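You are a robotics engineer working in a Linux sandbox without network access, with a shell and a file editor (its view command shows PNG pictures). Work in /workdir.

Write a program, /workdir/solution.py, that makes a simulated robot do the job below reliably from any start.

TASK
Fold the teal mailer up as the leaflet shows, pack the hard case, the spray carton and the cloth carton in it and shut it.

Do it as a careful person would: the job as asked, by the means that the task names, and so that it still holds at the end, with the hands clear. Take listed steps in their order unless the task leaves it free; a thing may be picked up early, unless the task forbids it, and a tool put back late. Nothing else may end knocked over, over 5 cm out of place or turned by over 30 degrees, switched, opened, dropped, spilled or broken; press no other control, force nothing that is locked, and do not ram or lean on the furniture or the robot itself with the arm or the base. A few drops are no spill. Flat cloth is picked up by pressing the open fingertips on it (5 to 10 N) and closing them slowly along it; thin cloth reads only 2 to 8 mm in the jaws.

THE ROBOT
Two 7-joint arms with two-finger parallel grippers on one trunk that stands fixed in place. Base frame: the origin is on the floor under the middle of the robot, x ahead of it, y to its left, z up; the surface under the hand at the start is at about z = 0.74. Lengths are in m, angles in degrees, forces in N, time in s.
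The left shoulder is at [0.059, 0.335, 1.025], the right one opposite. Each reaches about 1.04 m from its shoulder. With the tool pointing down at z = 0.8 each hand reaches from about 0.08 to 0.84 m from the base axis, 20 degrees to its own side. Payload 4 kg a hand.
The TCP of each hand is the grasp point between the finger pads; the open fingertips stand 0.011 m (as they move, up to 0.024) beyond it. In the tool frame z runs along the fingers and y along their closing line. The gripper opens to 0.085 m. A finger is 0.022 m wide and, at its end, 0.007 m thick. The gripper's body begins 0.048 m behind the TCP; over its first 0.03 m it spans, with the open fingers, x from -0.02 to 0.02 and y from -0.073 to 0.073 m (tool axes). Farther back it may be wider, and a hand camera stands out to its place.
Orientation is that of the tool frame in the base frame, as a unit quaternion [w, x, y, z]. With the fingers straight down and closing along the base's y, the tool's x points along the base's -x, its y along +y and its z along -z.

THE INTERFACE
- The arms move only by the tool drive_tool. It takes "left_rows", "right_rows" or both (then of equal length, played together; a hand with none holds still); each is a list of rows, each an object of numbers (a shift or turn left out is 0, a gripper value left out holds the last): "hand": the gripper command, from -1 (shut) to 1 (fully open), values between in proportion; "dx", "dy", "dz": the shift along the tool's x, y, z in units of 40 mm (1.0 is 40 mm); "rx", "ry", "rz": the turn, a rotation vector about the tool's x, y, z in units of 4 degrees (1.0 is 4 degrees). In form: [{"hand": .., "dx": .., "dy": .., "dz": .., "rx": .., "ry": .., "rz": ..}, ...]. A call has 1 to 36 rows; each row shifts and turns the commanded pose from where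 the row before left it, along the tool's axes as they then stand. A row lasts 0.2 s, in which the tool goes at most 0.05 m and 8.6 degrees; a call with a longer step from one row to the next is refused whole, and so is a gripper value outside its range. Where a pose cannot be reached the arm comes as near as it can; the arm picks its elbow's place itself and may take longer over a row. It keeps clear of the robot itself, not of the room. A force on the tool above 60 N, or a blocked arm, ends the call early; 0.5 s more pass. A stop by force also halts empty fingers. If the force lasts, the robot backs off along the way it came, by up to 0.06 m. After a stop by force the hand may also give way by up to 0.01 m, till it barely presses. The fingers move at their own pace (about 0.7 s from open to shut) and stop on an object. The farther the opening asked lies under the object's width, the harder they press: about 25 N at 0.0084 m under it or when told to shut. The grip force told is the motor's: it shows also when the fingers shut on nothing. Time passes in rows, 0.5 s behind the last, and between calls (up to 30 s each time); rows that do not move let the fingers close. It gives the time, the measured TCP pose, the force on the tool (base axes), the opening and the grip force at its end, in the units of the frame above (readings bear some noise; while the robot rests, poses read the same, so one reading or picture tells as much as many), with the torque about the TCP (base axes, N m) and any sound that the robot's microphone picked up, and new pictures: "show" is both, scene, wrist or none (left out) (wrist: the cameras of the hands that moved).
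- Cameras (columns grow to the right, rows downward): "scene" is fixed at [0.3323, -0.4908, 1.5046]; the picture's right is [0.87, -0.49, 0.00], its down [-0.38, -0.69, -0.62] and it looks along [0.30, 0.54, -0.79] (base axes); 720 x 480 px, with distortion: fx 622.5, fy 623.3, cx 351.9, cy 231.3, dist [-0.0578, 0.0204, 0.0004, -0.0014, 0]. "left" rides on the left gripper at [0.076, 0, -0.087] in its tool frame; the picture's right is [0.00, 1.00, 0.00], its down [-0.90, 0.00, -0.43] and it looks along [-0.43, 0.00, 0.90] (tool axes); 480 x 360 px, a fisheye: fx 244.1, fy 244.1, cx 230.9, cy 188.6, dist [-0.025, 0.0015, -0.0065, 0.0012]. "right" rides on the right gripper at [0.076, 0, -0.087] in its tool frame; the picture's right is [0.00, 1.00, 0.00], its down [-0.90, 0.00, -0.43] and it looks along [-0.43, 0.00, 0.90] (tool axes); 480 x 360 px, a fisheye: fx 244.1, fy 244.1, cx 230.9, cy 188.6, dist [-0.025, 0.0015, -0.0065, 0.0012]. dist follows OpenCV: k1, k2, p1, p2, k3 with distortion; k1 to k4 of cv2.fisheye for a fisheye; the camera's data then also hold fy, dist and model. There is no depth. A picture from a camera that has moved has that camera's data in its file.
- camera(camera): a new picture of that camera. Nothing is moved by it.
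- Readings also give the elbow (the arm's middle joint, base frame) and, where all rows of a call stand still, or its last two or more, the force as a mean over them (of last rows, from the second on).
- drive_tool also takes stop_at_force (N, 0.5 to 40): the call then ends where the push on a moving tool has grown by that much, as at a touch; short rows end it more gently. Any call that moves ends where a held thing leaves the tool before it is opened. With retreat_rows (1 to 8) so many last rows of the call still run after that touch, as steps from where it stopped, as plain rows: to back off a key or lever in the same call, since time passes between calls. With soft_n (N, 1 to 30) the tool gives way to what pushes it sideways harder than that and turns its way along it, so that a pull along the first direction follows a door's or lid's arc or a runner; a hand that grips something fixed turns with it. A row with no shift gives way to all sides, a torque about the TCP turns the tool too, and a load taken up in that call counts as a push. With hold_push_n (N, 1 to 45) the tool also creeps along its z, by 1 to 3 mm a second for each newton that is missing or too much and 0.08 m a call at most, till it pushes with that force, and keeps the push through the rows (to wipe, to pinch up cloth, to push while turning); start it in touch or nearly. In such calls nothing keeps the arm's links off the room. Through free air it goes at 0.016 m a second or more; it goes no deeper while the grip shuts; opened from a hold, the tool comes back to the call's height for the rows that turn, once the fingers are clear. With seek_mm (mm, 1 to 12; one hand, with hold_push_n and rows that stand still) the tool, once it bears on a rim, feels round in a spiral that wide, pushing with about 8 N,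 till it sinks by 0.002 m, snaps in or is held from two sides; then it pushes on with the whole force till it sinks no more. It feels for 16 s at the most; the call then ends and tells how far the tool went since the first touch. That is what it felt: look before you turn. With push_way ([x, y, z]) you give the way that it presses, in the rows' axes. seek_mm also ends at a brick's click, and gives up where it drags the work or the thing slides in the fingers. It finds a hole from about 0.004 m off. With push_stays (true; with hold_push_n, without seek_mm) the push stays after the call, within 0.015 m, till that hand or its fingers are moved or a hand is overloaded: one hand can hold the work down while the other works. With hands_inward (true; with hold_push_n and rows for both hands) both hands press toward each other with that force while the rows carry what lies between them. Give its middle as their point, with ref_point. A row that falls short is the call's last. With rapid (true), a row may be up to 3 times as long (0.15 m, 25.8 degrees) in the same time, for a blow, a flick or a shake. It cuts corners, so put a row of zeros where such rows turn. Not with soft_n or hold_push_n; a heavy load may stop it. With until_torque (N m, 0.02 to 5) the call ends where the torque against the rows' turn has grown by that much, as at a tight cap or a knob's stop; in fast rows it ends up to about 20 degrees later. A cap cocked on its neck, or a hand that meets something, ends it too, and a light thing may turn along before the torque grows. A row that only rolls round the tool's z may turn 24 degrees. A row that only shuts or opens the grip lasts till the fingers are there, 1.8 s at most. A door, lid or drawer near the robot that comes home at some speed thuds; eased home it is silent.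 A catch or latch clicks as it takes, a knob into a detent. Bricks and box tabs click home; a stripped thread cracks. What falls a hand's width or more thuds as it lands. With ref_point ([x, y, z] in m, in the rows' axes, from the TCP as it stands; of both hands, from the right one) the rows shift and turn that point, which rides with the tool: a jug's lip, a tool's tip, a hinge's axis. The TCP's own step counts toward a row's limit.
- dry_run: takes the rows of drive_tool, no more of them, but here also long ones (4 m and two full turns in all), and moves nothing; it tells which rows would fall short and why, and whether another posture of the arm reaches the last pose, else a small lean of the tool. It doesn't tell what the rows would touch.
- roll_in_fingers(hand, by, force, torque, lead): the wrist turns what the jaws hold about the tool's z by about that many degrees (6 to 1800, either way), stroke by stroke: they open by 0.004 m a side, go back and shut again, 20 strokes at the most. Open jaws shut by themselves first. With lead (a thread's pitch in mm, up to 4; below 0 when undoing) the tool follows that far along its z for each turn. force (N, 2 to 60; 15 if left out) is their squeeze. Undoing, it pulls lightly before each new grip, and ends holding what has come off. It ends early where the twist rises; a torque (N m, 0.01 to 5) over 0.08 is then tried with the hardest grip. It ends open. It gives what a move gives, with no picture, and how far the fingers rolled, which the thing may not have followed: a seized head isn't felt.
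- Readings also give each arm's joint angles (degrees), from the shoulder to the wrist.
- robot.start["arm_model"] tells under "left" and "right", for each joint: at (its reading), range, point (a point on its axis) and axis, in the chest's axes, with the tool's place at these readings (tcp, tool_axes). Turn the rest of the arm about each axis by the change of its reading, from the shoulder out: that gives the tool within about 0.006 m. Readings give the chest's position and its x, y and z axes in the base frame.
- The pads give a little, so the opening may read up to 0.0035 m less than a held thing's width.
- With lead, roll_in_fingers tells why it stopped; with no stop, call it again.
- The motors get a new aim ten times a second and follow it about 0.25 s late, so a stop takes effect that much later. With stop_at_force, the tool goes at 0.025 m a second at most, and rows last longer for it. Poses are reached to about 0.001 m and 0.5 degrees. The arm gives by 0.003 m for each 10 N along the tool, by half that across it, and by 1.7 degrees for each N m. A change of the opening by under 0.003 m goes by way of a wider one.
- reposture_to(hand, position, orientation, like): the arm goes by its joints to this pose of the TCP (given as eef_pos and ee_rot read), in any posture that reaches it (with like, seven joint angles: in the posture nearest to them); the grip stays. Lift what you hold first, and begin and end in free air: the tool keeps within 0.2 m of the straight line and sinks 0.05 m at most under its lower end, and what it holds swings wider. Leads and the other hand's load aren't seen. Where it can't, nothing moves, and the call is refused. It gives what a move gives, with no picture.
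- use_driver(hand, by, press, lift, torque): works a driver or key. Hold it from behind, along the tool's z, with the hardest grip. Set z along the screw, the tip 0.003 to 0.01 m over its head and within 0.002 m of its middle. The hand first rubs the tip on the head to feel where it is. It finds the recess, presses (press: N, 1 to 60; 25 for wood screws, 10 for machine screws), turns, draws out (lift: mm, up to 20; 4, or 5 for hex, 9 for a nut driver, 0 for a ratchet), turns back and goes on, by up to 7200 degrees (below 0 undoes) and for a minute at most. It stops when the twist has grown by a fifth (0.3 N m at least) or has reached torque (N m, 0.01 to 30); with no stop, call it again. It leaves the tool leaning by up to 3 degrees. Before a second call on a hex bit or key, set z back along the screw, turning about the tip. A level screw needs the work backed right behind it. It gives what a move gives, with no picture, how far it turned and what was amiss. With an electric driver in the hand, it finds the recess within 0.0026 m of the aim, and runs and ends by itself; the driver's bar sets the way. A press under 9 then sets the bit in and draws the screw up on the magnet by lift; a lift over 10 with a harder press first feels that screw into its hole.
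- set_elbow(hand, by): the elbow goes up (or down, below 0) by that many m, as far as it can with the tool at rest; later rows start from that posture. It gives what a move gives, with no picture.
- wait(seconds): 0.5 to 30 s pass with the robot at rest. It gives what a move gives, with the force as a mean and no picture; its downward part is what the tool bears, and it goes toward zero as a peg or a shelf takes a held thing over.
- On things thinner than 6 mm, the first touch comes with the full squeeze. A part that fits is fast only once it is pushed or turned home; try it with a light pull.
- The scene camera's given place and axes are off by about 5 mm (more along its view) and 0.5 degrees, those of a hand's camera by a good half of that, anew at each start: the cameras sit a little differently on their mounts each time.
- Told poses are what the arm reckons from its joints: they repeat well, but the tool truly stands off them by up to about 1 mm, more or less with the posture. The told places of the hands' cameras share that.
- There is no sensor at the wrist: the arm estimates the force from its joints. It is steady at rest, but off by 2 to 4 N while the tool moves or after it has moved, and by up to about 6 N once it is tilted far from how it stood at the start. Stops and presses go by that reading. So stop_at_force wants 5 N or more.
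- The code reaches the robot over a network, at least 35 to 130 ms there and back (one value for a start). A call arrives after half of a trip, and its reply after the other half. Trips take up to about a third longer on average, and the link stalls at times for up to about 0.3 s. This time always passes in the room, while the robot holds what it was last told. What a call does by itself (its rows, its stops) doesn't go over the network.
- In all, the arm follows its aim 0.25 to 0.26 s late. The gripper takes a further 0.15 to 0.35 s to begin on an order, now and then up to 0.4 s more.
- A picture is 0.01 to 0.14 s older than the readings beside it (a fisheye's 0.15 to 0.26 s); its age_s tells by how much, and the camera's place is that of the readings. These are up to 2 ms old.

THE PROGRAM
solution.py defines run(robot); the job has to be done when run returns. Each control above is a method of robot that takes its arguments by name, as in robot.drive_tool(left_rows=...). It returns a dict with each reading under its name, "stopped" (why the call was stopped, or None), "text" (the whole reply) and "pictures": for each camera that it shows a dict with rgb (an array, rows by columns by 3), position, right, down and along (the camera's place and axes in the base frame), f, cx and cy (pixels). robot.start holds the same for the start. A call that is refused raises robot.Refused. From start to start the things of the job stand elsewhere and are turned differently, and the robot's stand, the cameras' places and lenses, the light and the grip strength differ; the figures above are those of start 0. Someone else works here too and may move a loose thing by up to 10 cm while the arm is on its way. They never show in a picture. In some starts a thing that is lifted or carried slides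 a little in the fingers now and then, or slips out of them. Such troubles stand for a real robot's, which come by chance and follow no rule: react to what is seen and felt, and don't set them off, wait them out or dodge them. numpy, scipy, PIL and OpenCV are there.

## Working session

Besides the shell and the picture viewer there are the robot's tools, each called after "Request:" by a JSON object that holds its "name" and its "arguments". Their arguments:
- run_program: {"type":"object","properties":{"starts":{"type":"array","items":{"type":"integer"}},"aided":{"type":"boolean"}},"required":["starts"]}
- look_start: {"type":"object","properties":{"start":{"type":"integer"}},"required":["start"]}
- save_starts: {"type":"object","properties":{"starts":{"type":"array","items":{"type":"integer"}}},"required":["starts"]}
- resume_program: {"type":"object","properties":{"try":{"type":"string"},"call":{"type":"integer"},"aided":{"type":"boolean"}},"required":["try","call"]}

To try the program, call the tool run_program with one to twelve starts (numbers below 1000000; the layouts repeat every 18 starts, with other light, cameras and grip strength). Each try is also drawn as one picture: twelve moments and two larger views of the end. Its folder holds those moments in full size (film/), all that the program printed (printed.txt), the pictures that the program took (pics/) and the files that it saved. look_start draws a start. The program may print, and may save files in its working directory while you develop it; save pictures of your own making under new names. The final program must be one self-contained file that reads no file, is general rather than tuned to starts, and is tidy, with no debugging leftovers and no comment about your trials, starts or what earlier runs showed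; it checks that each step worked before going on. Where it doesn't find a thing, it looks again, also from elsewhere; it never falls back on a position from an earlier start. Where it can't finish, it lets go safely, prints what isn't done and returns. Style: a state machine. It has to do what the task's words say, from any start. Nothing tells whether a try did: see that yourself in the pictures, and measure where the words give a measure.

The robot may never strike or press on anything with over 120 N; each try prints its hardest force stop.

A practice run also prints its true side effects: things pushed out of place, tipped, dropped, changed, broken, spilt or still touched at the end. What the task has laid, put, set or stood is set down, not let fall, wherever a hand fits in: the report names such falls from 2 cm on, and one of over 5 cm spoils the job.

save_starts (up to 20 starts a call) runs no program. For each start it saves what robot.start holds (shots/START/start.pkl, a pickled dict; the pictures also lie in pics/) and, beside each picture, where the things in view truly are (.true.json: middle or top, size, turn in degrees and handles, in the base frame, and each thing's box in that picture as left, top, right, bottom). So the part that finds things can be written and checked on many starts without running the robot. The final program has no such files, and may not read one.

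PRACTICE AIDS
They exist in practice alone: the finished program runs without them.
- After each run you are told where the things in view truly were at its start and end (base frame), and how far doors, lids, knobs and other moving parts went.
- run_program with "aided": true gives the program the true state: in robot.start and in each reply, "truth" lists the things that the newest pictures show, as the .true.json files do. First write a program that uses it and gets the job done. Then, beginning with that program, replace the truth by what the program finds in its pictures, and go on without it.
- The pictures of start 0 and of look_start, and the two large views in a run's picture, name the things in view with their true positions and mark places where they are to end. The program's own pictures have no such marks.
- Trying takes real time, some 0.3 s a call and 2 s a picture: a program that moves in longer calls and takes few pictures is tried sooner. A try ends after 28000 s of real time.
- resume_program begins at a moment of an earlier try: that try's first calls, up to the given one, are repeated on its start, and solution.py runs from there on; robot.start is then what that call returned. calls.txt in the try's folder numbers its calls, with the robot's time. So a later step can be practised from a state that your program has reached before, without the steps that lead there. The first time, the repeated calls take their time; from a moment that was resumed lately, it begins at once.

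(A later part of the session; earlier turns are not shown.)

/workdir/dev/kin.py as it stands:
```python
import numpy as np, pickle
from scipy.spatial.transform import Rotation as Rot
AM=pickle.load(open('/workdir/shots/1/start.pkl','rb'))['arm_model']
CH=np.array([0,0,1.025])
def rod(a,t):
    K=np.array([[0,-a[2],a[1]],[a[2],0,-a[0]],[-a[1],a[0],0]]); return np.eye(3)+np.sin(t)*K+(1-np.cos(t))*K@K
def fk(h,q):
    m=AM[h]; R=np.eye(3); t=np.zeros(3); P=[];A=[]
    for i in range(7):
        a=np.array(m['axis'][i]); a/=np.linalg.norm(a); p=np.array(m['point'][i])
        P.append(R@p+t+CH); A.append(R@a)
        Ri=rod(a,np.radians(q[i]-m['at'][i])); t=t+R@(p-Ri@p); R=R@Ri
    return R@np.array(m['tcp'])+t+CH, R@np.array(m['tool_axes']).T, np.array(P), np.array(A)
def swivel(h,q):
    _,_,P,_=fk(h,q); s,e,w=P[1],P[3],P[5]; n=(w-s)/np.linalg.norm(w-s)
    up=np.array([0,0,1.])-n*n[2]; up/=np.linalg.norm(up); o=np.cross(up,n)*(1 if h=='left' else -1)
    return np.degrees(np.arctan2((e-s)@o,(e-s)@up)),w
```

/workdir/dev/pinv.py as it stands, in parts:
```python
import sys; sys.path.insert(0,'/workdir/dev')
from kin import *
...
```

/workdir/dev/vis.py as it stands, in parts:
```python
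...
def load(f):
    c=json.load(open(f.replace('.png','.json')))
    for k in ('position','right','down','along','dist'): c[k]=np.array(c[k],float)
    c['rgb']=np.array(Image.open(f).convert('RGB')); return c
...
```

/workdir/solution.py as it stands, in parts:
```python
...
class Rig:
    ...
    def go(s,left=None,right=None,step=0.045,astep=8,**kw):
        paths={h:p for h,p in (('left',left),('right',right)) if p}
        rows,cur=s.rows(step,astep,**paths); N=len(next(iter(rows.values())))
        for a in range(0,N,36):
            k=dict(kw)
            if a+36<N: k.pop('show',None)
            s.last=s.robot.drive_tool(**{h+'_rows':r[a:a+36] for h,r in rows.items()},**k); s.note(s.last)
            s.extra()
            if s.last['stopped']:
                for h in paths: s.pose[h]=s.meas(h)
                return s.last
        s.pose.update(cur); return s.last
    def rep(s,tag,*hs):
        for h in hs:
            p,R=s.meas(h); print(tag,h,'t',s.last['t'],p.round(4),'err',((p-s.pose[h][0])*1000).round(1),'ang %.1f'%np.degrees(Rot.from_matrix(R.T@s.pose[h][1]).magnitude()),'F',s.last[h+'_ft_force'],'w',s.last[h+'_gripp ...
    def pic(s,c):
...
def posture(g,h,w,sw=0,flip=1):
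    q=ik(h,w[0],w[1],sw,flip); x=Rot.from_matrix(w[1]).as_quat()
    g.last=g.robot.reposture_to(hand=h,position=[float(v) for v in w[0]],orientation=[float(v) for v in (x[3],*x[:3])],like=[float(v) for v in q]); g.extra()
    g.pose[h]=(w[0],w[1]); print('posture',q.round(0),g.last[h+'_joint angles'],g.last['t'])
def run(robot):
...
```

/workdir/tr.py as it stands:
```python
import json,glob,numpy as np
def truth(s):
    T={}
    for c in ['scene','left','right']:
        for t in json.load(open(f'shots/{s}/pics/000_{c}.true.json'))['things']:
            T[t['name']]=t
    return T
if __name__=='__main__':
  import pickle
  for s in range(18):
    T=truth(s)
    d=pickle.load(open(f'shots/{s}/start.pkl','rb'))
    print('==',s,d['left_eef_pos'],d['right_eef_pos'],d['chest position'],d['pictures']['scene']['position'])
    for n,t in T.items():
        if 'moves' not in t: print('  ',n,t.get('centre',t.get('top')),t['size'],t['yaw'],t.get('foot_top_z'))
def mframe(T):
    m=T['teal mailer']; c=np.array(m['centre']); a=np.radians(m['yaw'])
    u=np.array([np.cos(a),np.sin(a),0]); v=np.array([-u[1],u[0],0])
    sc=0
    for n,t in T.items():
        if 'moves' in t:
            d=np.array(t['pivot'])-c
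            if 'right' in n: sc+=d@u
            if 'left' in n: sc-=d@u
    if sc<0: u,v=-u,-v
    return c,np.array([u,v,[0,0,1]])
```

View /workdir/shots/6/pics/000_scene.png

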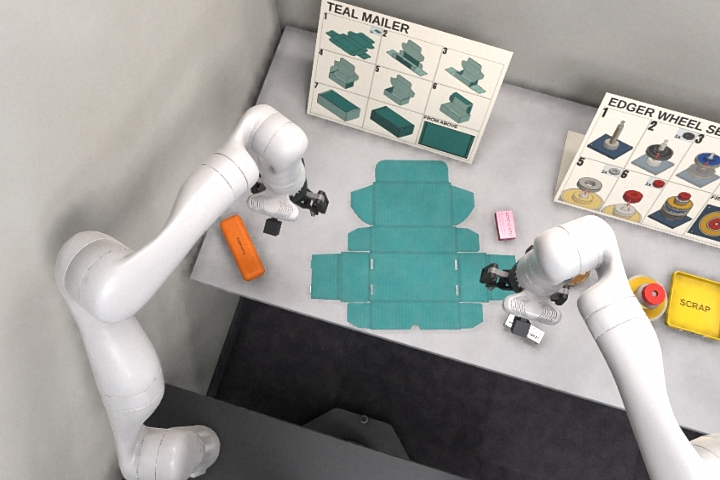

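```bash
cd /workdir; ls pics | head -80; python3 - <<'E'
import tr,json
T=tr.truth(6)
for n,t in T.items(): print(json.dumps(t)[:420])
E
```

```text
a.png
all0.png
all1.png
b.png
leaf.png
m.png
{"name": "teal mailer", "centre": [0.55, -0.012, 0.741], "size": [0.206, 0.113, 0.003], "yaw": -74.0, "tilt": 0, "foot_top_z": [0.74, 0.743], "box": [268, 101, 384, 201]}
{"name": "hard case", "centre": [0.498, 0.383, 0.757], "size": [0.155, 0.052, 0.034], "yaw": 43.0, "tilt": 0, "foot_top_z": [0.74, 0.774], "box": [454, 112, 481, 177]}
{"name": "teal mailer inside", "top": [0.554, -0.01, 0.743], "size": [0.162, 0.086], "yaw": -74.0}
{"name": "spray carton", "centre": [0.504, -0.275, 0.751], "size": [0.085, 0.028, 0.022], "yaw": 76.0, "tilt": 0, "foot_top_z": [0.74, 0.762], "box": [143, 112, 203, 146]}
{"name": "cloth carton", "centre": [0.727, -0.183, 0.749], "size": [0.066, 0.038, 0.018], "yaw": -158.0, "tilt": 0, "foot_top_z": [0.74, 0.758], "box": [216, 226, 248, 262]}
{"name": "teal mailer left inner wall", "centre": [0.492, 0.184, 0.741], "handles": [[0.486, 0.207, 0.741]], "moves": "turns", "axis": [0.96, 0.28, 0.0], "pivot": [0.501, 0.154, 0.741], "now": 0.0, "shut_open": [90.0, 0.0], "box": [402, 100, 434, 164]}
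{"name": "teal mailer left wall top", "centre": [0.502, 0.151, 0.741], "moves": "turns", "axis": [0.96, 0.28, 0.0], "pivot": [0.503, 0.148, 0.741], "now": 0.0, "shut_open": [90.0, 0.0], "box": [401, 108, 412, 162]}
{"name": "teal mailer left back ear", "centre": [0.598, 0.133, 0.741], "handles": [[0.588, 0.15, 0.741]], "moves": "turns", "axis": [0.96, 0.28, 0.0], "pivot": [0.607, 0.109, 0.741], "now": 0.0, "shut_open": [90.0, 0.0], "box": [382, 166, 402, 198]}
{"name": "teal mailer left outer wall", "centre": [0.512, 0.118, 0.741], "moves": "turns", "axis": [0.96, 0.28, 0.0], "pivot": [0.521, 0.087, 0.741], "now": -0.0, "shut_open": [90.0, 0.0], "box": [376, 101, 411, 173]}
{"name": "teal mailer left lid wing", "centre": [0.685, 0.148, 0.741], "handles": [[0.689, 0.173, 0.741]], "moves": "turns", "axis": [0.96, 0.28, 0.0], "pivot": [0.69, 0.126, 0.741], "now": 0.0, "shut_open": [90.0, 0.0], "box": [377, 200, 397, 239]}
{"name": "teal mailer right front ear", "centre": [0.502, -0.156, 0.741], "handles": [[0.511, -0.174, 0.741]], "moves": "turns", "axis": [-0.96, -0.28, 0.0], "pivot": [0.493, -0.133, 0.741], "now": -0.0, "shut_open": [90.0, 0.0], "box": [231, 101, 270, 145]}
{"name": "teal mailer right wall top", "centre": [0.598, -0.175, 0.741], "moves": "turns", "axis": [-0.96, -0.28, 0.0], "pivot": [0.597, -0.171, 0.741], "now": 0.0, "shut_open": [90.0, 0.0], "box": [227, 152, 248, 209]}
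{"name": "teal mailer right outer wall", "centre": [0.588, -0.141, 0.741], "moves": "turns", "axis": [-0.96, -0.28, 0.0], "pivot": [0.579, -0.111, 0.741], "now": -0.0, "shut_open": [90.0, 0.0], "box": [230, 139, 283, 210]}
{"name": "teal mailer right inner wall", "centre": [0.608, -0.207, 0.741], "handles": [[0.614, -0.23, 0.741]], "moves": "turns", "axis": [-0.96, -0.28, 0.0], "pivot": [0.599, -0.178, 0.741], "now": 0.0, "shut_open": [90.0, 0.0], "box": [191, 153, 244, 215]}
{"name": "teal mailer front wall", "centre": [0.466, -0.036, 0.741], "moves": "turns", "axis": [-0.28, 0.96, 0.0], "pivot": [0.496, -0.028, 0.741], "now": 0.0, "shut_open": [90.0, 0.0], "box": [259, 64, 382, 146]}
{"name": "teal mailer left front ear", "centre": [0.431, 0.084, 0.741], "handles": [[0.43, 0.103, 0.741]], "moves": "turns", "axis": [0.96, 0.28, 0.0], "pivot": [0.436, 0.059, 0.741], "now": -0.0, "shut_open": [90.0, 0.0], "box": [372, 75, 402, 116]}
```

View /workdir/pics/leaf.png

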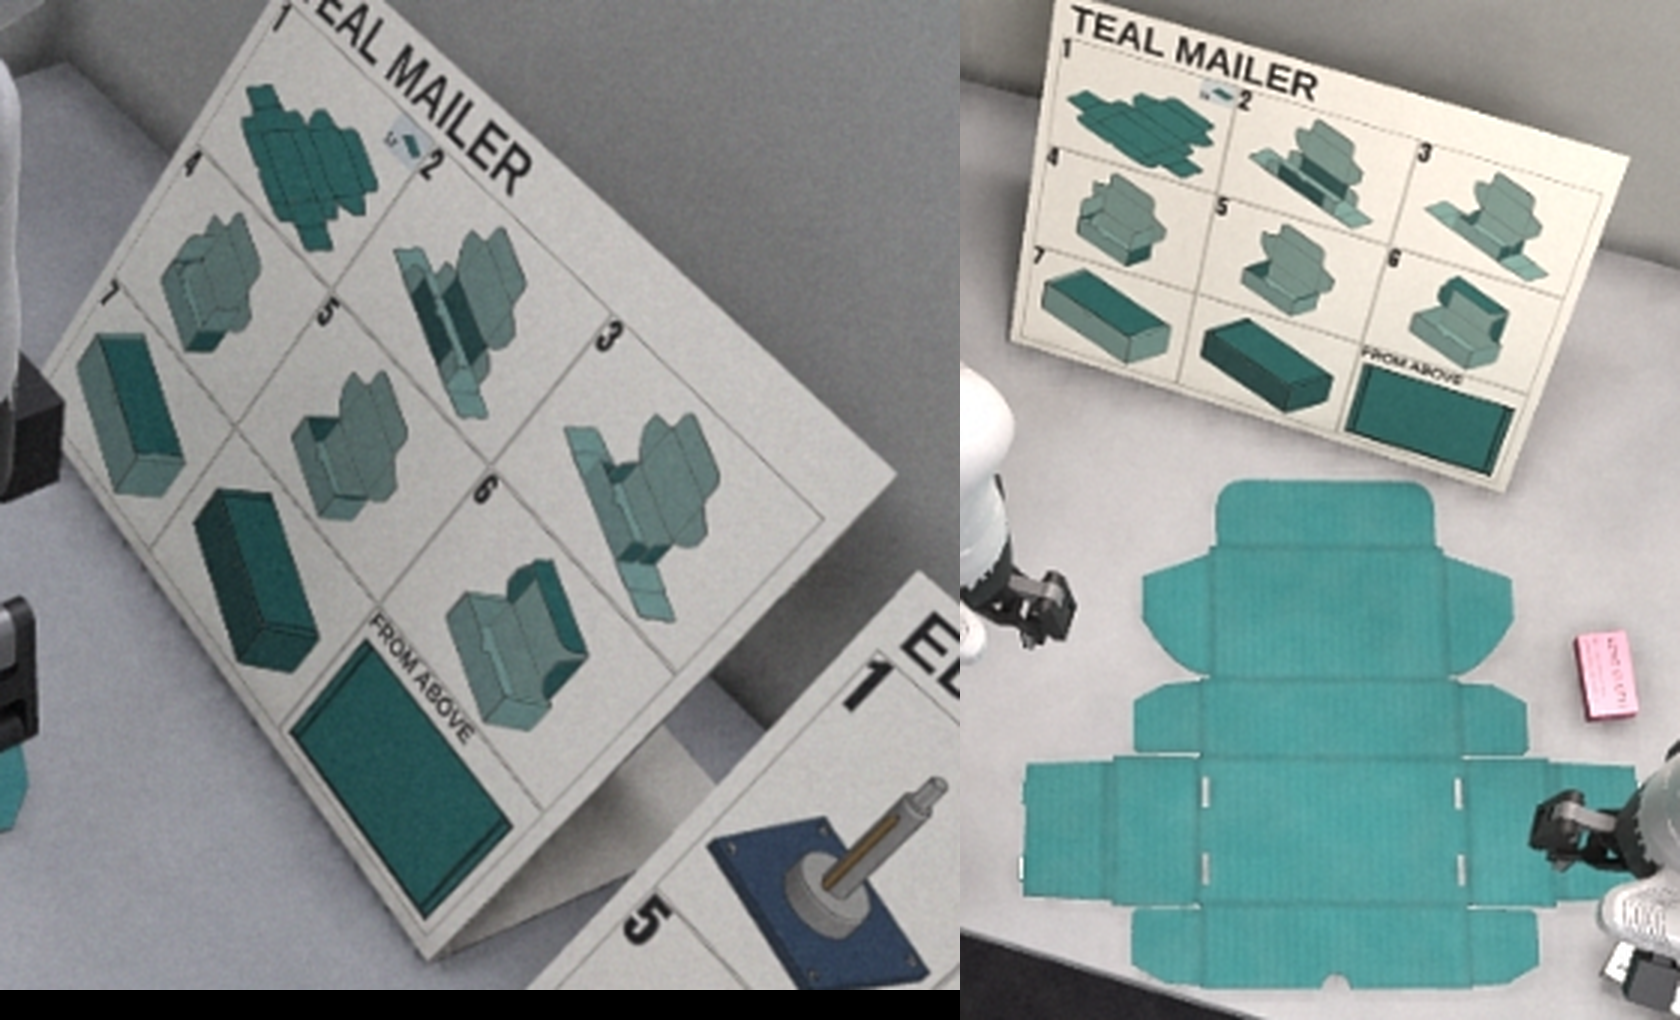

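```bash
cd /workdir; cat runs/015_start6/printed.txt | cut -c1-220 | tail -40; echo; cat runs/016_start6/printed.txt | cut -c1-220| tail -40; ls runs/016_start6 runs/016_start6/film
```

```text
at t 42.9 ([0.505, 0.019, 0.741], -88.0, 0) {'left wall top': 0.6, 'right wall top': 0.6}
posture [ 49.  29. -20. 130.  81.  37. -48.] [50.2, 29.8, -18.8, 129.6, 80.7, 36.5, -47.0] 51.9
hold left t 56.4 [0.4941 0.0411 0.7687] err [-0.1  0.5 12.4] ang 0.6 F [-6.9, 6.4, 27.5] w 0.0
held 10 [6.6] err [ 0.1 -2.2 -1.1] F [-1.  -2.3 -4.4] w 0.0304 [0.505, 0.019, 0.741] 0
held 20 [15.3] err [ 0.8 -2.  -2.3] F [-1.4 -3.3 -6.1] w 0.0309 [0.505, 0.019, 0.741] 0
held 30 [24.9] err [ 1.2 -2.4 -2.2] F [-1.2 -4.4 -5.4] w 0.0309 [0.506, 0.019, 0.741] 0
  free [9.1] err [0.2 0.2 0.3] F [-2.9  1.2 -0.9] w 0.03 [0.506, 0.019, 0.741] 0
held 45 [41.4] err [ 0.5 -2.2 -0.1] F [-2.2 -4.2 -2.8] w 0.0309 [0.506, 0.019, 0.741] 0
  free [13.6] err [-0.1 -0.6  0.8] F [-4.1  1.6  1.3] w 0.03 [0.506, 0.019, 0.741] 0
held 60 [55.7] err [ 0.3 -2.  -0.7] F [-1.7 -3.4 -2.5] w 0.0304 [0.507, 0.019, 0.741] 0
  free [26.1] err [-0.3 -0.3 -0.1] F [-3.   1.6  0.5] w 0.03 [0.507, 0.019, 0.741] 0
held 90 [85.0] err [ 0.3 -1.7 -0. ] F [-0.1 -2.9  0.4] w 0.0304 [0.508, 0.019, 0.741] 0
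  free [42.1] err [-0.1 -0.4 -0.6] F [-3.3  1.1  0.3] w 0.03 [0.508, 0.019, 0.741] 0
  wait t 87.1 ([0.508, 0.019, 0.741], -87.0, 0) {'front wall': 42.1, 'left wall top': 0.6, 'right wall top': 0.6}
held 110 [79.2] err [-6.5 -9.9  7.9] F [  4.  -24.9  17.6] w 0.0304 [0.523, 0.021, 0.741] 0
  free [44.1] err [ 0.5  0.3 -0.7] F [-2.2  1.4 -0.8] w 0.03 [0.523, 0.021, 0.741] 0
  wait t 99.7 ([0.523, 0.021, 0.741], -84.0, 0) {'front wall': 44.1}
wait t 130.5 ([0.521, 0.02, 0.741], -84.0, 0) {'front wall': 44.1}
wait t 161.2 ([0.521, 0.02, 0.741], -84.0, 0) {'front wall': 44.6}

at t 100.5 ([0.521, 0.02, 0.742], -84.0, 0) {'front wall': 44.5}
held 80 [80.5] err [ 1.9 -1.4 10.1] F [ 7.7 -7.  20.5] [0.521, 0.02, 0.741] 0
  free [44.1] err [-0.4 -0.4  0.3] F [-1.5  1.6  0.6] [0.521, 0.02, 0.741] 0
held 80 [80.4] err [ 2.2 -1.5  9.9] F [ 8.3 -7.1 21.9] [0.522, 0.02, 0.741] 0
  after 20 err [ 1.2 -1.1  9.9] F [ 6.5 -6.2 19.6] [0.522, 0.02, 0.741] 0
  free [44.1] err [-0.3 -0.4  0.6] F [-2.   1.2  1. ] [0.522, 0.021, 0.741] 0
held 110 [107.0] err [1.3 3.2 9.6] F [ 4.4  1.6 16.4] [0.523, 0.021, 0.741] 0
  free [51.8] err [-0.2 -0.8  0.7] F [-0.7 -0.   1.1] [0.523, 0.021, 0.741] 0
held 130 [123.3] err [-1.6 -2.6  1. ] F [-1.1 -1.8  3.8] [0.523, 0.021, 0.741] 0
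  free [62.9] err [-0.3 -0.5  0.3] F [-2.3  0.7  1.1] [0.523, 0.021, 0.741] 0
held 130 [125.0] err [-0.7 -0.8  0.9] F [-0.9 -2.8  2.5] [0.523, 0.021, 0.741] 0
  free [66.7] err [-0.4 -0.7  0.5] F [-1.5  0.9  0.9] [0.523, 0.021, 0.741] 0
held 150 [138.5] err [-1.1 -1.6  4.5] F [ 0.7 -4.3  8.3] [0.523, 0.021, 0.741] 0
  free [73.3] err [-0.  -0.   0.7] F [-2.1  0.8  0.7] [0.523, 0.021, 0.741] 0
held 170 [149.3] err [-0.9 -2.1 12.1] F [ 4.3 -8.2 24.5] [0.523, 0.021, 0.741] 0
  free [80.6] err [-0.5 -0.6  0.1] F [-2.   2.   2.1] [0.523, 0.021, 0.741] 0
held 177 [160.0] err [-1.2 -0.2 10. ] F [ 1.6 -4.4 19.3] [0.523, 0.021, 0.741] 0
  after 10 err [-1.3  0.   9.6] F [ 1.3 -3.8 19.2] [0.523, 0.021, 0.741] 0
  free [95.9] err [-0.5 -1.4  1.2] F [-1.2  1.4  0.7] [0.523, 0.021, 0.741] 0
wait t 190.4 ([0.523, 0.021, 0.741], -85.0, 0) {'front wall': 95.9, 'right front ear': -43.5, 'left front ear': -43.5}
wait t 201.1 ([0.523, 0.021, 0.741], -85.0, 0) {'front wall': 95.9, 'right front ear': -43.5, 'left front ear': -43.5}
wait t 231.9 ([0.524, 0.02, 0.741], -85.0, 0) {'front wall': 95.9, 'right front ear': -43.4, 'left front ear': -43.4}
runs/016_start6:
calls.txt
film
film.png
log.pkl
pics
printed.txt
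solution.py

runs/016_start6/film:
00_42s.png
01_58s.png
02_65s.png
03_79s.png
04_94s.png
05_106s.png
06_112s.png
07_141s.png
08_160s.png
09_183s.png
10_201s.png
11_232s.png
```

```bash
mkdir -p /workdir/src && cd /workdir
cat > src/p0_core.py <<'E'
"""Folds the teal mailer, packs the three things in it and shuts it.

Lengths are in mm and angles in degrees. The mailer's own frame has its origin on the table under the
middle of the floor panel: u runs to the right, v toward the lid and w up.
"""
from collections import namedtuple

import cv2
import numpy as np
from scipy import ndimage
from scipy.spatial.transform import Rotation

HANDS = ("left", "right")
SIDE = {"left": -1, "right": 1}
OTHER = {"left": "right", "right": "left"}
EX, EY, EZ = np.eye(3)
TABLE = 740.0
FAST, BRISK, SLOW, CREEP = 45.0, 25.0, 12.0, 5.0  # mm a row


class Setback(Exception):
    """A step did not go as it should."""


# ---------------------------------------------------------------- geometry

def unit(v):
    v = np.asarray(v, float)
    return v / np.linalg.norm(v, axis=-1, keepdims=True)


def sin(a):
    return np.sin(np.radians(a))


def cos(a):
    return np.cos(np.radians(a))


def bearing(v):
    return float(np.degrees(np.arctan2(v[1], v[0])))


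def wrap(a, period=360.0):
    return (a + period / 2) % period - period / 2


def turn(axis, angle):
    return Rotation.from_rotvec(unit(axis) * np.radians(angle)).as_matrix()


def span(a, b, step):
    """Values from a (left out) to b, at most a step apart."""
    return np.linspace(a, b, int(np.ceil(abs(b - a) / step - 1e-9)) + 1)[1:]


def attitude(camera, lean=0.0, toward=0.0):
    """Tool axes: fingers down, the camera at one bearing, then the wrist leant toward another."""
    down = turn(EZ, camera) @ np.diag([1.0, -1.0, -1.0])
    return turn([-sin(toward), cos(toward), 0], lean) @ down


def fingertip(gap):
    """How far the fingertips stand beyond the TCP at this opening."""
    return np.sqrt(57.15 ** 2 - (gap / 2 - 5.5) ** 2) - 32.9


Aim = namedtuple("Aim", "p R gap pace", defaults=(None, None, None, FAST))
PAUSE = Aim()


class Frame:
    """A frame on the table; with mirror = -1 its u axis and all aims in it are mirrored."""

    def __init__(self, x, y, yaw, mirror=1):
        self.origin = np.array([x, y, TABLE])
        self.axes = turn(EZ, yaw) @ np.diag([mirror, 1.0, 1.0])
        self.mirror = mirror

    def point(self, uvw):
        return self.origin + np.asarray(uvw, float) @ self.axes.T

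    def local(self, point):
        return (np.asarray(point, float) - self.origin) @ self.axes

    def aim(self, uvw, R, gap=0.0, pace=FAST, at=(0.0, 0.0)):
        """The aim that puts the point `at` (tool x, y) of the fingertips' plane on uvw."""
        tcp = np.asarray(uvw, float) - R @ [at[0], at[1], fingertip(gap)]
        return Aim(self.point(tcp), self.axes @ R @ np.diag([1.0, self.mirror, 1.0]), gap, pace)


# ---------------------------------------------------------------- arms

UPPER_ARM, FOREARM, HAND = 420.7, 314.4, 309.5


def joints_for(hand, aim, swivel):
    """Joint angles that reach the aim, with the elbow swung outward from upright by swivel."""
    out = -SIDE[hand]
    reach = aim.p - HAND * aim.R[:, 2] - [60.0, 330.0 * out, 1025.0]
    length, along = np.linalg.norm(reach), unit(reach)
    c = np.clip((UPPER_ARM ** 2 + length ** 2 - FOREARM ** 2) / (2 * UPPER_ARM * length), -1, 1)
    up = unit(EZ - along * along[2])
    upper = along * c + np.sqrt(1 - c * c) * (up * cos(swivel) + np.cross(up, along) * out * sin(swivel))
    angles, link = [], np.eye(3)
    for limb in (upper, unit(reach - UPPER_ARM * upper), aim.R[:, 2]):
        limb = link.T @ limb
        angles += [bearing(limb), np.degrees(np.arccos(np.clip(limb[2], -1, 1)))]
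        link = link @ turn(EZ, angles[-2]) @ turn(EY, angles[-1])
    angles.append(bearing(-link.T @ aim.R[:, 0]))
    return np.array(angles) * [-out, 1, out, 1, out, 1, out]


class Arms:
    """Turns lists of aims into rows and keeps track of the commanded poses."""

    def __init__(self, robot):
        self.robot = robot
        self.reply = robot.start
        self.heard = ""
        self.aim = {hand: self.measured(hand) for hand in HANDS}

    def measured(self, hand):
        w, *xyz = self.reply[hand + "_ee_rot"]
        return Aim(1000 * np.array(self.reply[hand + "_eef_pos"]), Rotation.from_quat([*xyz, w]).as_matrix(),
                   1000 * self.reply[hand + "_gripper_width"])

    def force(self, hand):
        return np.array(self.reply[hand + "_ft_force"], float)

    def shifted(self, hand, by, gap=None, pace=FAST):
        return Aim(self.aim[hand].p + by, None, gap, pace)

    def rows(self, paths):
        rows = {hand: [] for hand in paths}
        now = {hand: self.aim[hand] for hand in paths}
        for i in range(max(map(len, paths.values()))):
            legs, count = {}, 1.0
            for hand, path in paths.items():
                aim = path[i] if i < len(path) else PAUSE
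                aim = Aim(*(old if new is None else new for old, new in zip(now[hand], aim)))
                spin = Rotation.from_matrix(now[hand].R.T @ aim.R).as_rotvec()
                count = max(count, np.linalg.norm(aim.p - now[hand].p) / aim.pace,
                            np.degrees(np.linalg.norm(spin)) / 8.4)
                legs[hand] = aim, spin
            count = int(np.ceil(count - 1e-6))
            for hand, (aim, spin) in legs.items():
                for k in range(count):
                    axes = now[hand].R @ Rotation.from_rotvec(spin * k / count).as_matrix()
                    values = [*(aim.p - now[hand].p) @ axes / count / 40, *np.degrees(spin) / count / 4]
                    row = dict(zip(("dx", "dy", "dz", "rx", "ry", "rz"), np.round(values, 7).tolist()))
                    if aim.gap != now[hand].gap:
                        row["hand"] = float(np.clip(aim.gap / 42.5 - 1, -1, 1))
                    rows[hand].append(row)
                now[hand] = aim
        return rows, now

    def move(self, paths, **options):
        """Drives the hands through their aims together. Returns False if an asked-for touch ended it."""
        rows, ends = self.rows(paths)
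        for first in range(0, max(map(len, rows.values())), 36):
            self.reply = self.robot.drive_tool(
                **{hand + "_rows": rows[hand][first:first + 36] for hand in rows}, **options)
            self.heard += self.reply["text"]
            if self.reply["stopped"]:
                self.aim.update({hand: self.measured(hand) for hand in paths})
                if "stop_at_force" in options:
                    return False
                raise Setback("a move was stopped: %s" % self.reply["stopped"])
        self.aim.update(ends)
        for hand in paths:
            miss = np.linalg.norm(self.measured(hand).p - ends[hand].p)
            if miss > 5 + np.linalg.norm(self.force(hand)):
                self.aim[hand] = self.measured(hand)._replace(gap=ends[hand].gap)
                raise Setback("the %s hand fell short by %.0f mm" % (hand, miss))
        return True

    def go(self, hand, *aims, **options):
        return self.move({hand: aims}, **options)

    def repose(self, hand, aim, swivel=0.0):
        """Goes to the aim by the joints, which also sets the elbow."""
        *xyz, w = Rotation.from_matrix(aim.R).as_quat().tolist()
        self.reply = self.robot.reposture_to(hand=hand, position=(aim.p / 1000).tolist(), orientation=[w, *xyz],
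                                             like=joints_for(hand, aim, swivel).tolist())
        self.aim[hand] = aim._replace(gap=self.aim[hand].gap)
E
cat > dev/fake.py <<'E'
"""offline kinematic stand-in for the robot: pinv joints + clearances"""
import sys,pickle,numpy as np,traceback
sys.path.insert(0,'/workdir/dev')
from kin import fk,swivel,Rot
from scipy.spatial import cKDTree
LIM=np.array([[-175,175],[-126,126],[-175,175],[2,145],[-175,175],[-117,117],[-175,175]])
def box(x0,x1,y0,y1,h0,h1,s=7):
    g=[np.linspace(a,b,max(2,int(abs(b-a)/s)+1)) for a,b in((x0,x1),(y0,y1),(h0,h1))]
    P=np.stack(np.meshgrid(*g,indexing='ij'),-1); m=np.ones(P.shape[:3],bool); m[1:-1,1:-1,1:-1]=False
    return P[m]
_c={}
def handpts(gap):
    gap=round(gap/5)*5
    if gap not in _c:
        h0=24-(np.sqrt(57.15**2-(gap/2-5.5)**2)-32.9); P=[]
        for s in(1,-1):
            P.append(box(-11,11,s*gap/2,s*(gap/2+7),h0,h0+37)); P.append(box(-11,11,s*gap/2,s*(gap/2+13),h0+6,h0+37))
            for t in np.linspace(0,1,8):
                y=(1-t)*min(73,31+gap/2)+t*62; h=(1-t)*(44+h0)+t*87
                P.append(box(-14-5*t,14+5*t,s*(gap/2*(1-t)),s*y,h-3,h+3))
        P.append(box(-19,19,-62,62,87,105)); P.append(box(60,100,-20,20,105,140)); P.append(box(-54,-32,-20,20,105,145)); P.append(box(38,90,-45,45,150,205))
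        a=np.linspace(0,6.28,28)
        for h in np.arange(105,340,10): r=38 if h<160 else 45; P.append(np.c_[r*np.cos(a),r*np.sin(a),0*a+h])
        P=np.vstack(P); P[:,2]=24-P[:,2]; _c[gap]=P
    return _c[gap]
class Fake:
    class Refused(Exception): pass
    def __init__(s,start,wall=500,quiet=False):
        d=pickle.load(open(f'/workdir/shots/{start}/start.pkl','rb')); s.d=d; s.wall=wall; s.quiet=quiet
        s.q={h:np.array(d[h+'_joint angles'],float) for h in('left','right')}; s.g={h:85. for h in s.q}; s.t=0
        s.c={h:fk(h,s.q[h])[:2] for h in s.q}; s.start={**d,**s.rep()}; s.worst={}; s.cloud=None; s.n=0
    def rep(s):
        r={'t':round(s.t,1),'stopped':None,'text':''}
        for h in s.q:
            p,R=s.c[h]; x=Rot.from_matrix(R).as_quat()
            r.update({h+'_eef_pos':list(p),h+'_ee_rot':[x[3],*x[:3]],h+'_ft_force':[0,0,0],h+'_gripper_width':s.g[h]/1000,h+'_joint angles':list(s.q[h]),h+'_elbow':list(fk(h,s.q[h])[2][3])})
        return r
    def solve(s,h):
        for i in range(3):
            p,R,P,A=fk(h,s.q[h]); J=np.vstack([np.cross(A,p-P).T,A.T]); e=np.r_[s.c[h][0]-p,Rot.from_matrix(s.c[h][1]@R.T).as_rotvec()]
            s.q[h]=s.q[h]+np.degrees(J.T@np.linalg.solve(J@J.T+1e-6*np.eye(6),e))*(0.5 if i==0 else 1)
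    def check(s,m):
        pts={};arm={}
        def low(k,v): m[k]=min(m.get(k,1e9),v)
        for h in s.q:
            p,R,P,A=fk(h,s.q[h]); pts[h]=p*1000+handpts(s.g[h])@R.T; P=P*1000
            t=np.linspace(0,1,12)[:,None]; arm[h]=np.vstack([P[1]+t*(P[3]-P[1]),P[3]+t*(P[5]-P[3]),P[5]+t*(p*1000-130*R[:,2]-P[5])])
            mg=np.minimum(s.q[h]-LIM[:,0],LIM[:,1]-s.q[h]); low(h[0]+'j%d'%(mg.argmin()+1),mg.min())
            low(h[0]+'mast',np.hypot(arm[h][:,0]+80,arm[h][:,1]).min()-80)
        low('wall',min(s.wall-arm['left'][:,1].max()-65,s.wall-pts['left'][:,1].max()))
        low('hh',min(99,cKDTree(pts['left']).query(pts['right'],distance_upper_bound=40)[0].min()))
        low('aa',cKDTree(arm['left']).query(arm['right'])[0].min()-95)
    def tell(s,m,what):
        s.n+=1
        st=[f for f in traceback.extract_stack() if f.name not in('move','go','repose','tell','drive_tool','reposture_to','travel')][-1]
        bad={k:round(v) for k,v in m.items() if v<(10 if 'j' in k else 25)}
        if bad or not s.quiet: print('%3d t%5.1f %-16s L%-4d %-4s'%(s.n,s.t,st.name,st.lineno,what),' '.join('%s sw%3d j7%4d'%(h[0],swivel(h,s.q[h])[0],s.q[h][6]) for h in s.q),bad or '')
    def drive_tool(s,left_rows=None,right_rows=None,**kw):
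        rows={h:r for h,r in(('left',left_rows),('right',right_rows)) if r}; m={}; n=max(map(len,rows.values())); assert n<=36
        for i in range(n):
            for h,r in rows.items():
                r=r[i]; p,R=s.c[h]; d=np.array([r.get(k,0) for k in('dx','dy','dz')])*.04; w=np.array([r.get(k,0) for k in('rx','ry','rz')])*4
                assert np.linalg.norm(d)<=.0501 and np.linalg.norm(w)<=8.6
                s.c[h]=(p+R@d,R@Rot.from_rotvec(np.radians(w)).as_matrix()); s.solve(h)
                if 'hand' in r: s.g[h]=(r['hand']+1)*42.5
            s.check(m)
        s.t+=n*.2+.6; s.tell(m,''.join(h[0] for h in rows)); return s.rep()
    def reposture_to(s,hand,position,orientation,like):
        q0=s.q[hand]; m={}
        for t in np.linspace(0,1,15): s.q[hand]=q0+t*(np.array(like)-q0); s.check(m)
        s.c[hand]=(np.array(position),Rot.from_quat([*orientation[1:],orientation[0]]).as_matrix()); s.solve(hand); s.t+=5; s.tell(m,'rp'+hand[0]); return s.rep()
    def wait(s,seconds): s.t+=seconds; return s.rep()
    def camera(s,camera): return {**s.rep(),'pictures':{camera:s.d['pictures'][camera]}}
E
python3 - <<'E'
import sys; sys.path.insert(0,'/workdir')
import tr,numpy as np
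for s in range(18):
    T=tr.truth(s); c,A=tr.mframe(T)
    w=[ (n,t['centre']) for n,t in T.items() if 'worn' in n]
    print(s,c[:2],round(np.degrees(np.arctan2(A[1][1],A[1][0]))),w[:1],[(n[:4],T[n]['centre'][:2],T[n]['yaw']) for n in('hard case','spray carton','cloth carton') if n in T])
E
```

```text
0 [0.573 0.109] 162 [] [('hard', [0.595, 0.381], -149.0), ('spra', [0.339, -0.098], 63.0), ('clot', [0.479, -0.204], -47.0)]
1 [0.423 0.081] 0 [('worn wheel', [0.528, -0.345, 0.754])] [('hard', [0.364, 0.371], 36.0), ('spra', [0.346, -0.208], -154.0), ('clot', [0.519, -0.213], -80.0)]
2 [0.383 0.068] 4 [('worn wheel', [0.578, -0.345, 0.754])] [('hard', [0.609, 0.383], -149.0), ('spra', [0.363, -0.259], 55.0), ('clot', [0.557, -0.214], 37.0)]
3 [0.494 0.117] 39 [('worn wheel', [0.628, -0.295, 0.754])] [('hard', [0.627, 0.423], 153.0), ('spra', [0.616, -0.168], -138.0), ('clot', [0.487, -0.201], 77.0)]
4 [0.486 0.003] 143 [] [('hard', [0.612, 0.363], -33.0), ('spra', [0.53, -0.212], -151.0), ('clot', [0.372, -0.318], 177.0)]
5 [0.579 0.064] -19 [] [('hard', [0.646, 0.354], 2.0), ('spra', [0.446, -0.168], -41.0), ('clot', [0.551, -0.232], -42.0)]
6 [ 0.55  -0.012] 16 [] [('hard', [0.498, 0.383], 43.0), ('spra', [0.504, -0.275], 76.0), ('clot', [0.727, -0.183], -158.0)]
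7 [0.474 0.089] -22 [('worn wheel', [0.578, -0.345, 0.754])] [('hard', [0.426, 0.402], 154.0), ('spra', [0.365, -0.214], -115.0), ('clot', [0.684, -0.164], 111.0)]
8 [0.54 0.03] 175 [] [('hard', [0.524, 0.355], -43.0), ('spra', [0.367, -0.225], -17.0), ('clot', [0.38, -0.148], 149.0)]
9 [0.539 0.206] -69 [('worn wheel', [0.628, -0.245, 0.754])] [('hard', [0.518, 0.518], 21.0), ('spra', [0.483, -0.116], -82.0), ('clot', [0.494, -0.235], 20.0)]
10 [0.321 0.066] 0 [('worn wheel', [0.528, -0.345, 0.754])] [('hard', [0.456, 0.385], -30.0), ('spra', [0.386, -0.3], 152.0), ('clot', [0.566, -0.203], 58.0)]
11 [0.516 0.104] 27 [('worn wheel', [0.628, -0.295, 0.754])] [('hard', [0.606, 0.43], 59.0), ('spra', [0.443, -0.209], 22.0), ('clot', [0.707, -0.139], 101.0)]
12 [0.548 0.023] 4 [] [('hard', [0.517, 0.395], -48.0), ('spra', [0.699, -0.193], 76.0), ('clot', [0.463, -0.277], -161.0)]
13 [0.484 0.073] 29 [('worn wheel', [0.578, -0.345, 0.754])] [('hard', [0.417, 0.335], 170.0), ('spra', [0.382, -0.279], 108.0), ('clot', [0.366, -0.146], -139.0)]
14 [0.525 0.166] 12 [] [('hard', [0.482, 0.447], 176.0), ('spra', [0.42, -0.156], -73.0), ('clot', [0.614, -0.135], -151.0)]
15 [0.518 0.019] -2 [('worn wheel', [0.678, -0.345, 0.754])] [('hard', [0.465, 0.401], -91.0), ('spra', [0.447, -0.331], -74.0), ('clot', [0.811, -0.143], 75.0)]
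16 [0.515 0.161] -127 [] [('hard', [0.468, 0.368], 6.0), ('spra', [0.383, -0.205], -109.0), ('clot', [0.503, -0.199], -42.0)]
17 [0.615 0.119] 162 [] [('hard', [0.48, 0.388], 149.0), ('spra', [0.44, -0.133], 76.0), ('clot', [0.475, -0.269], 27.0)]
```

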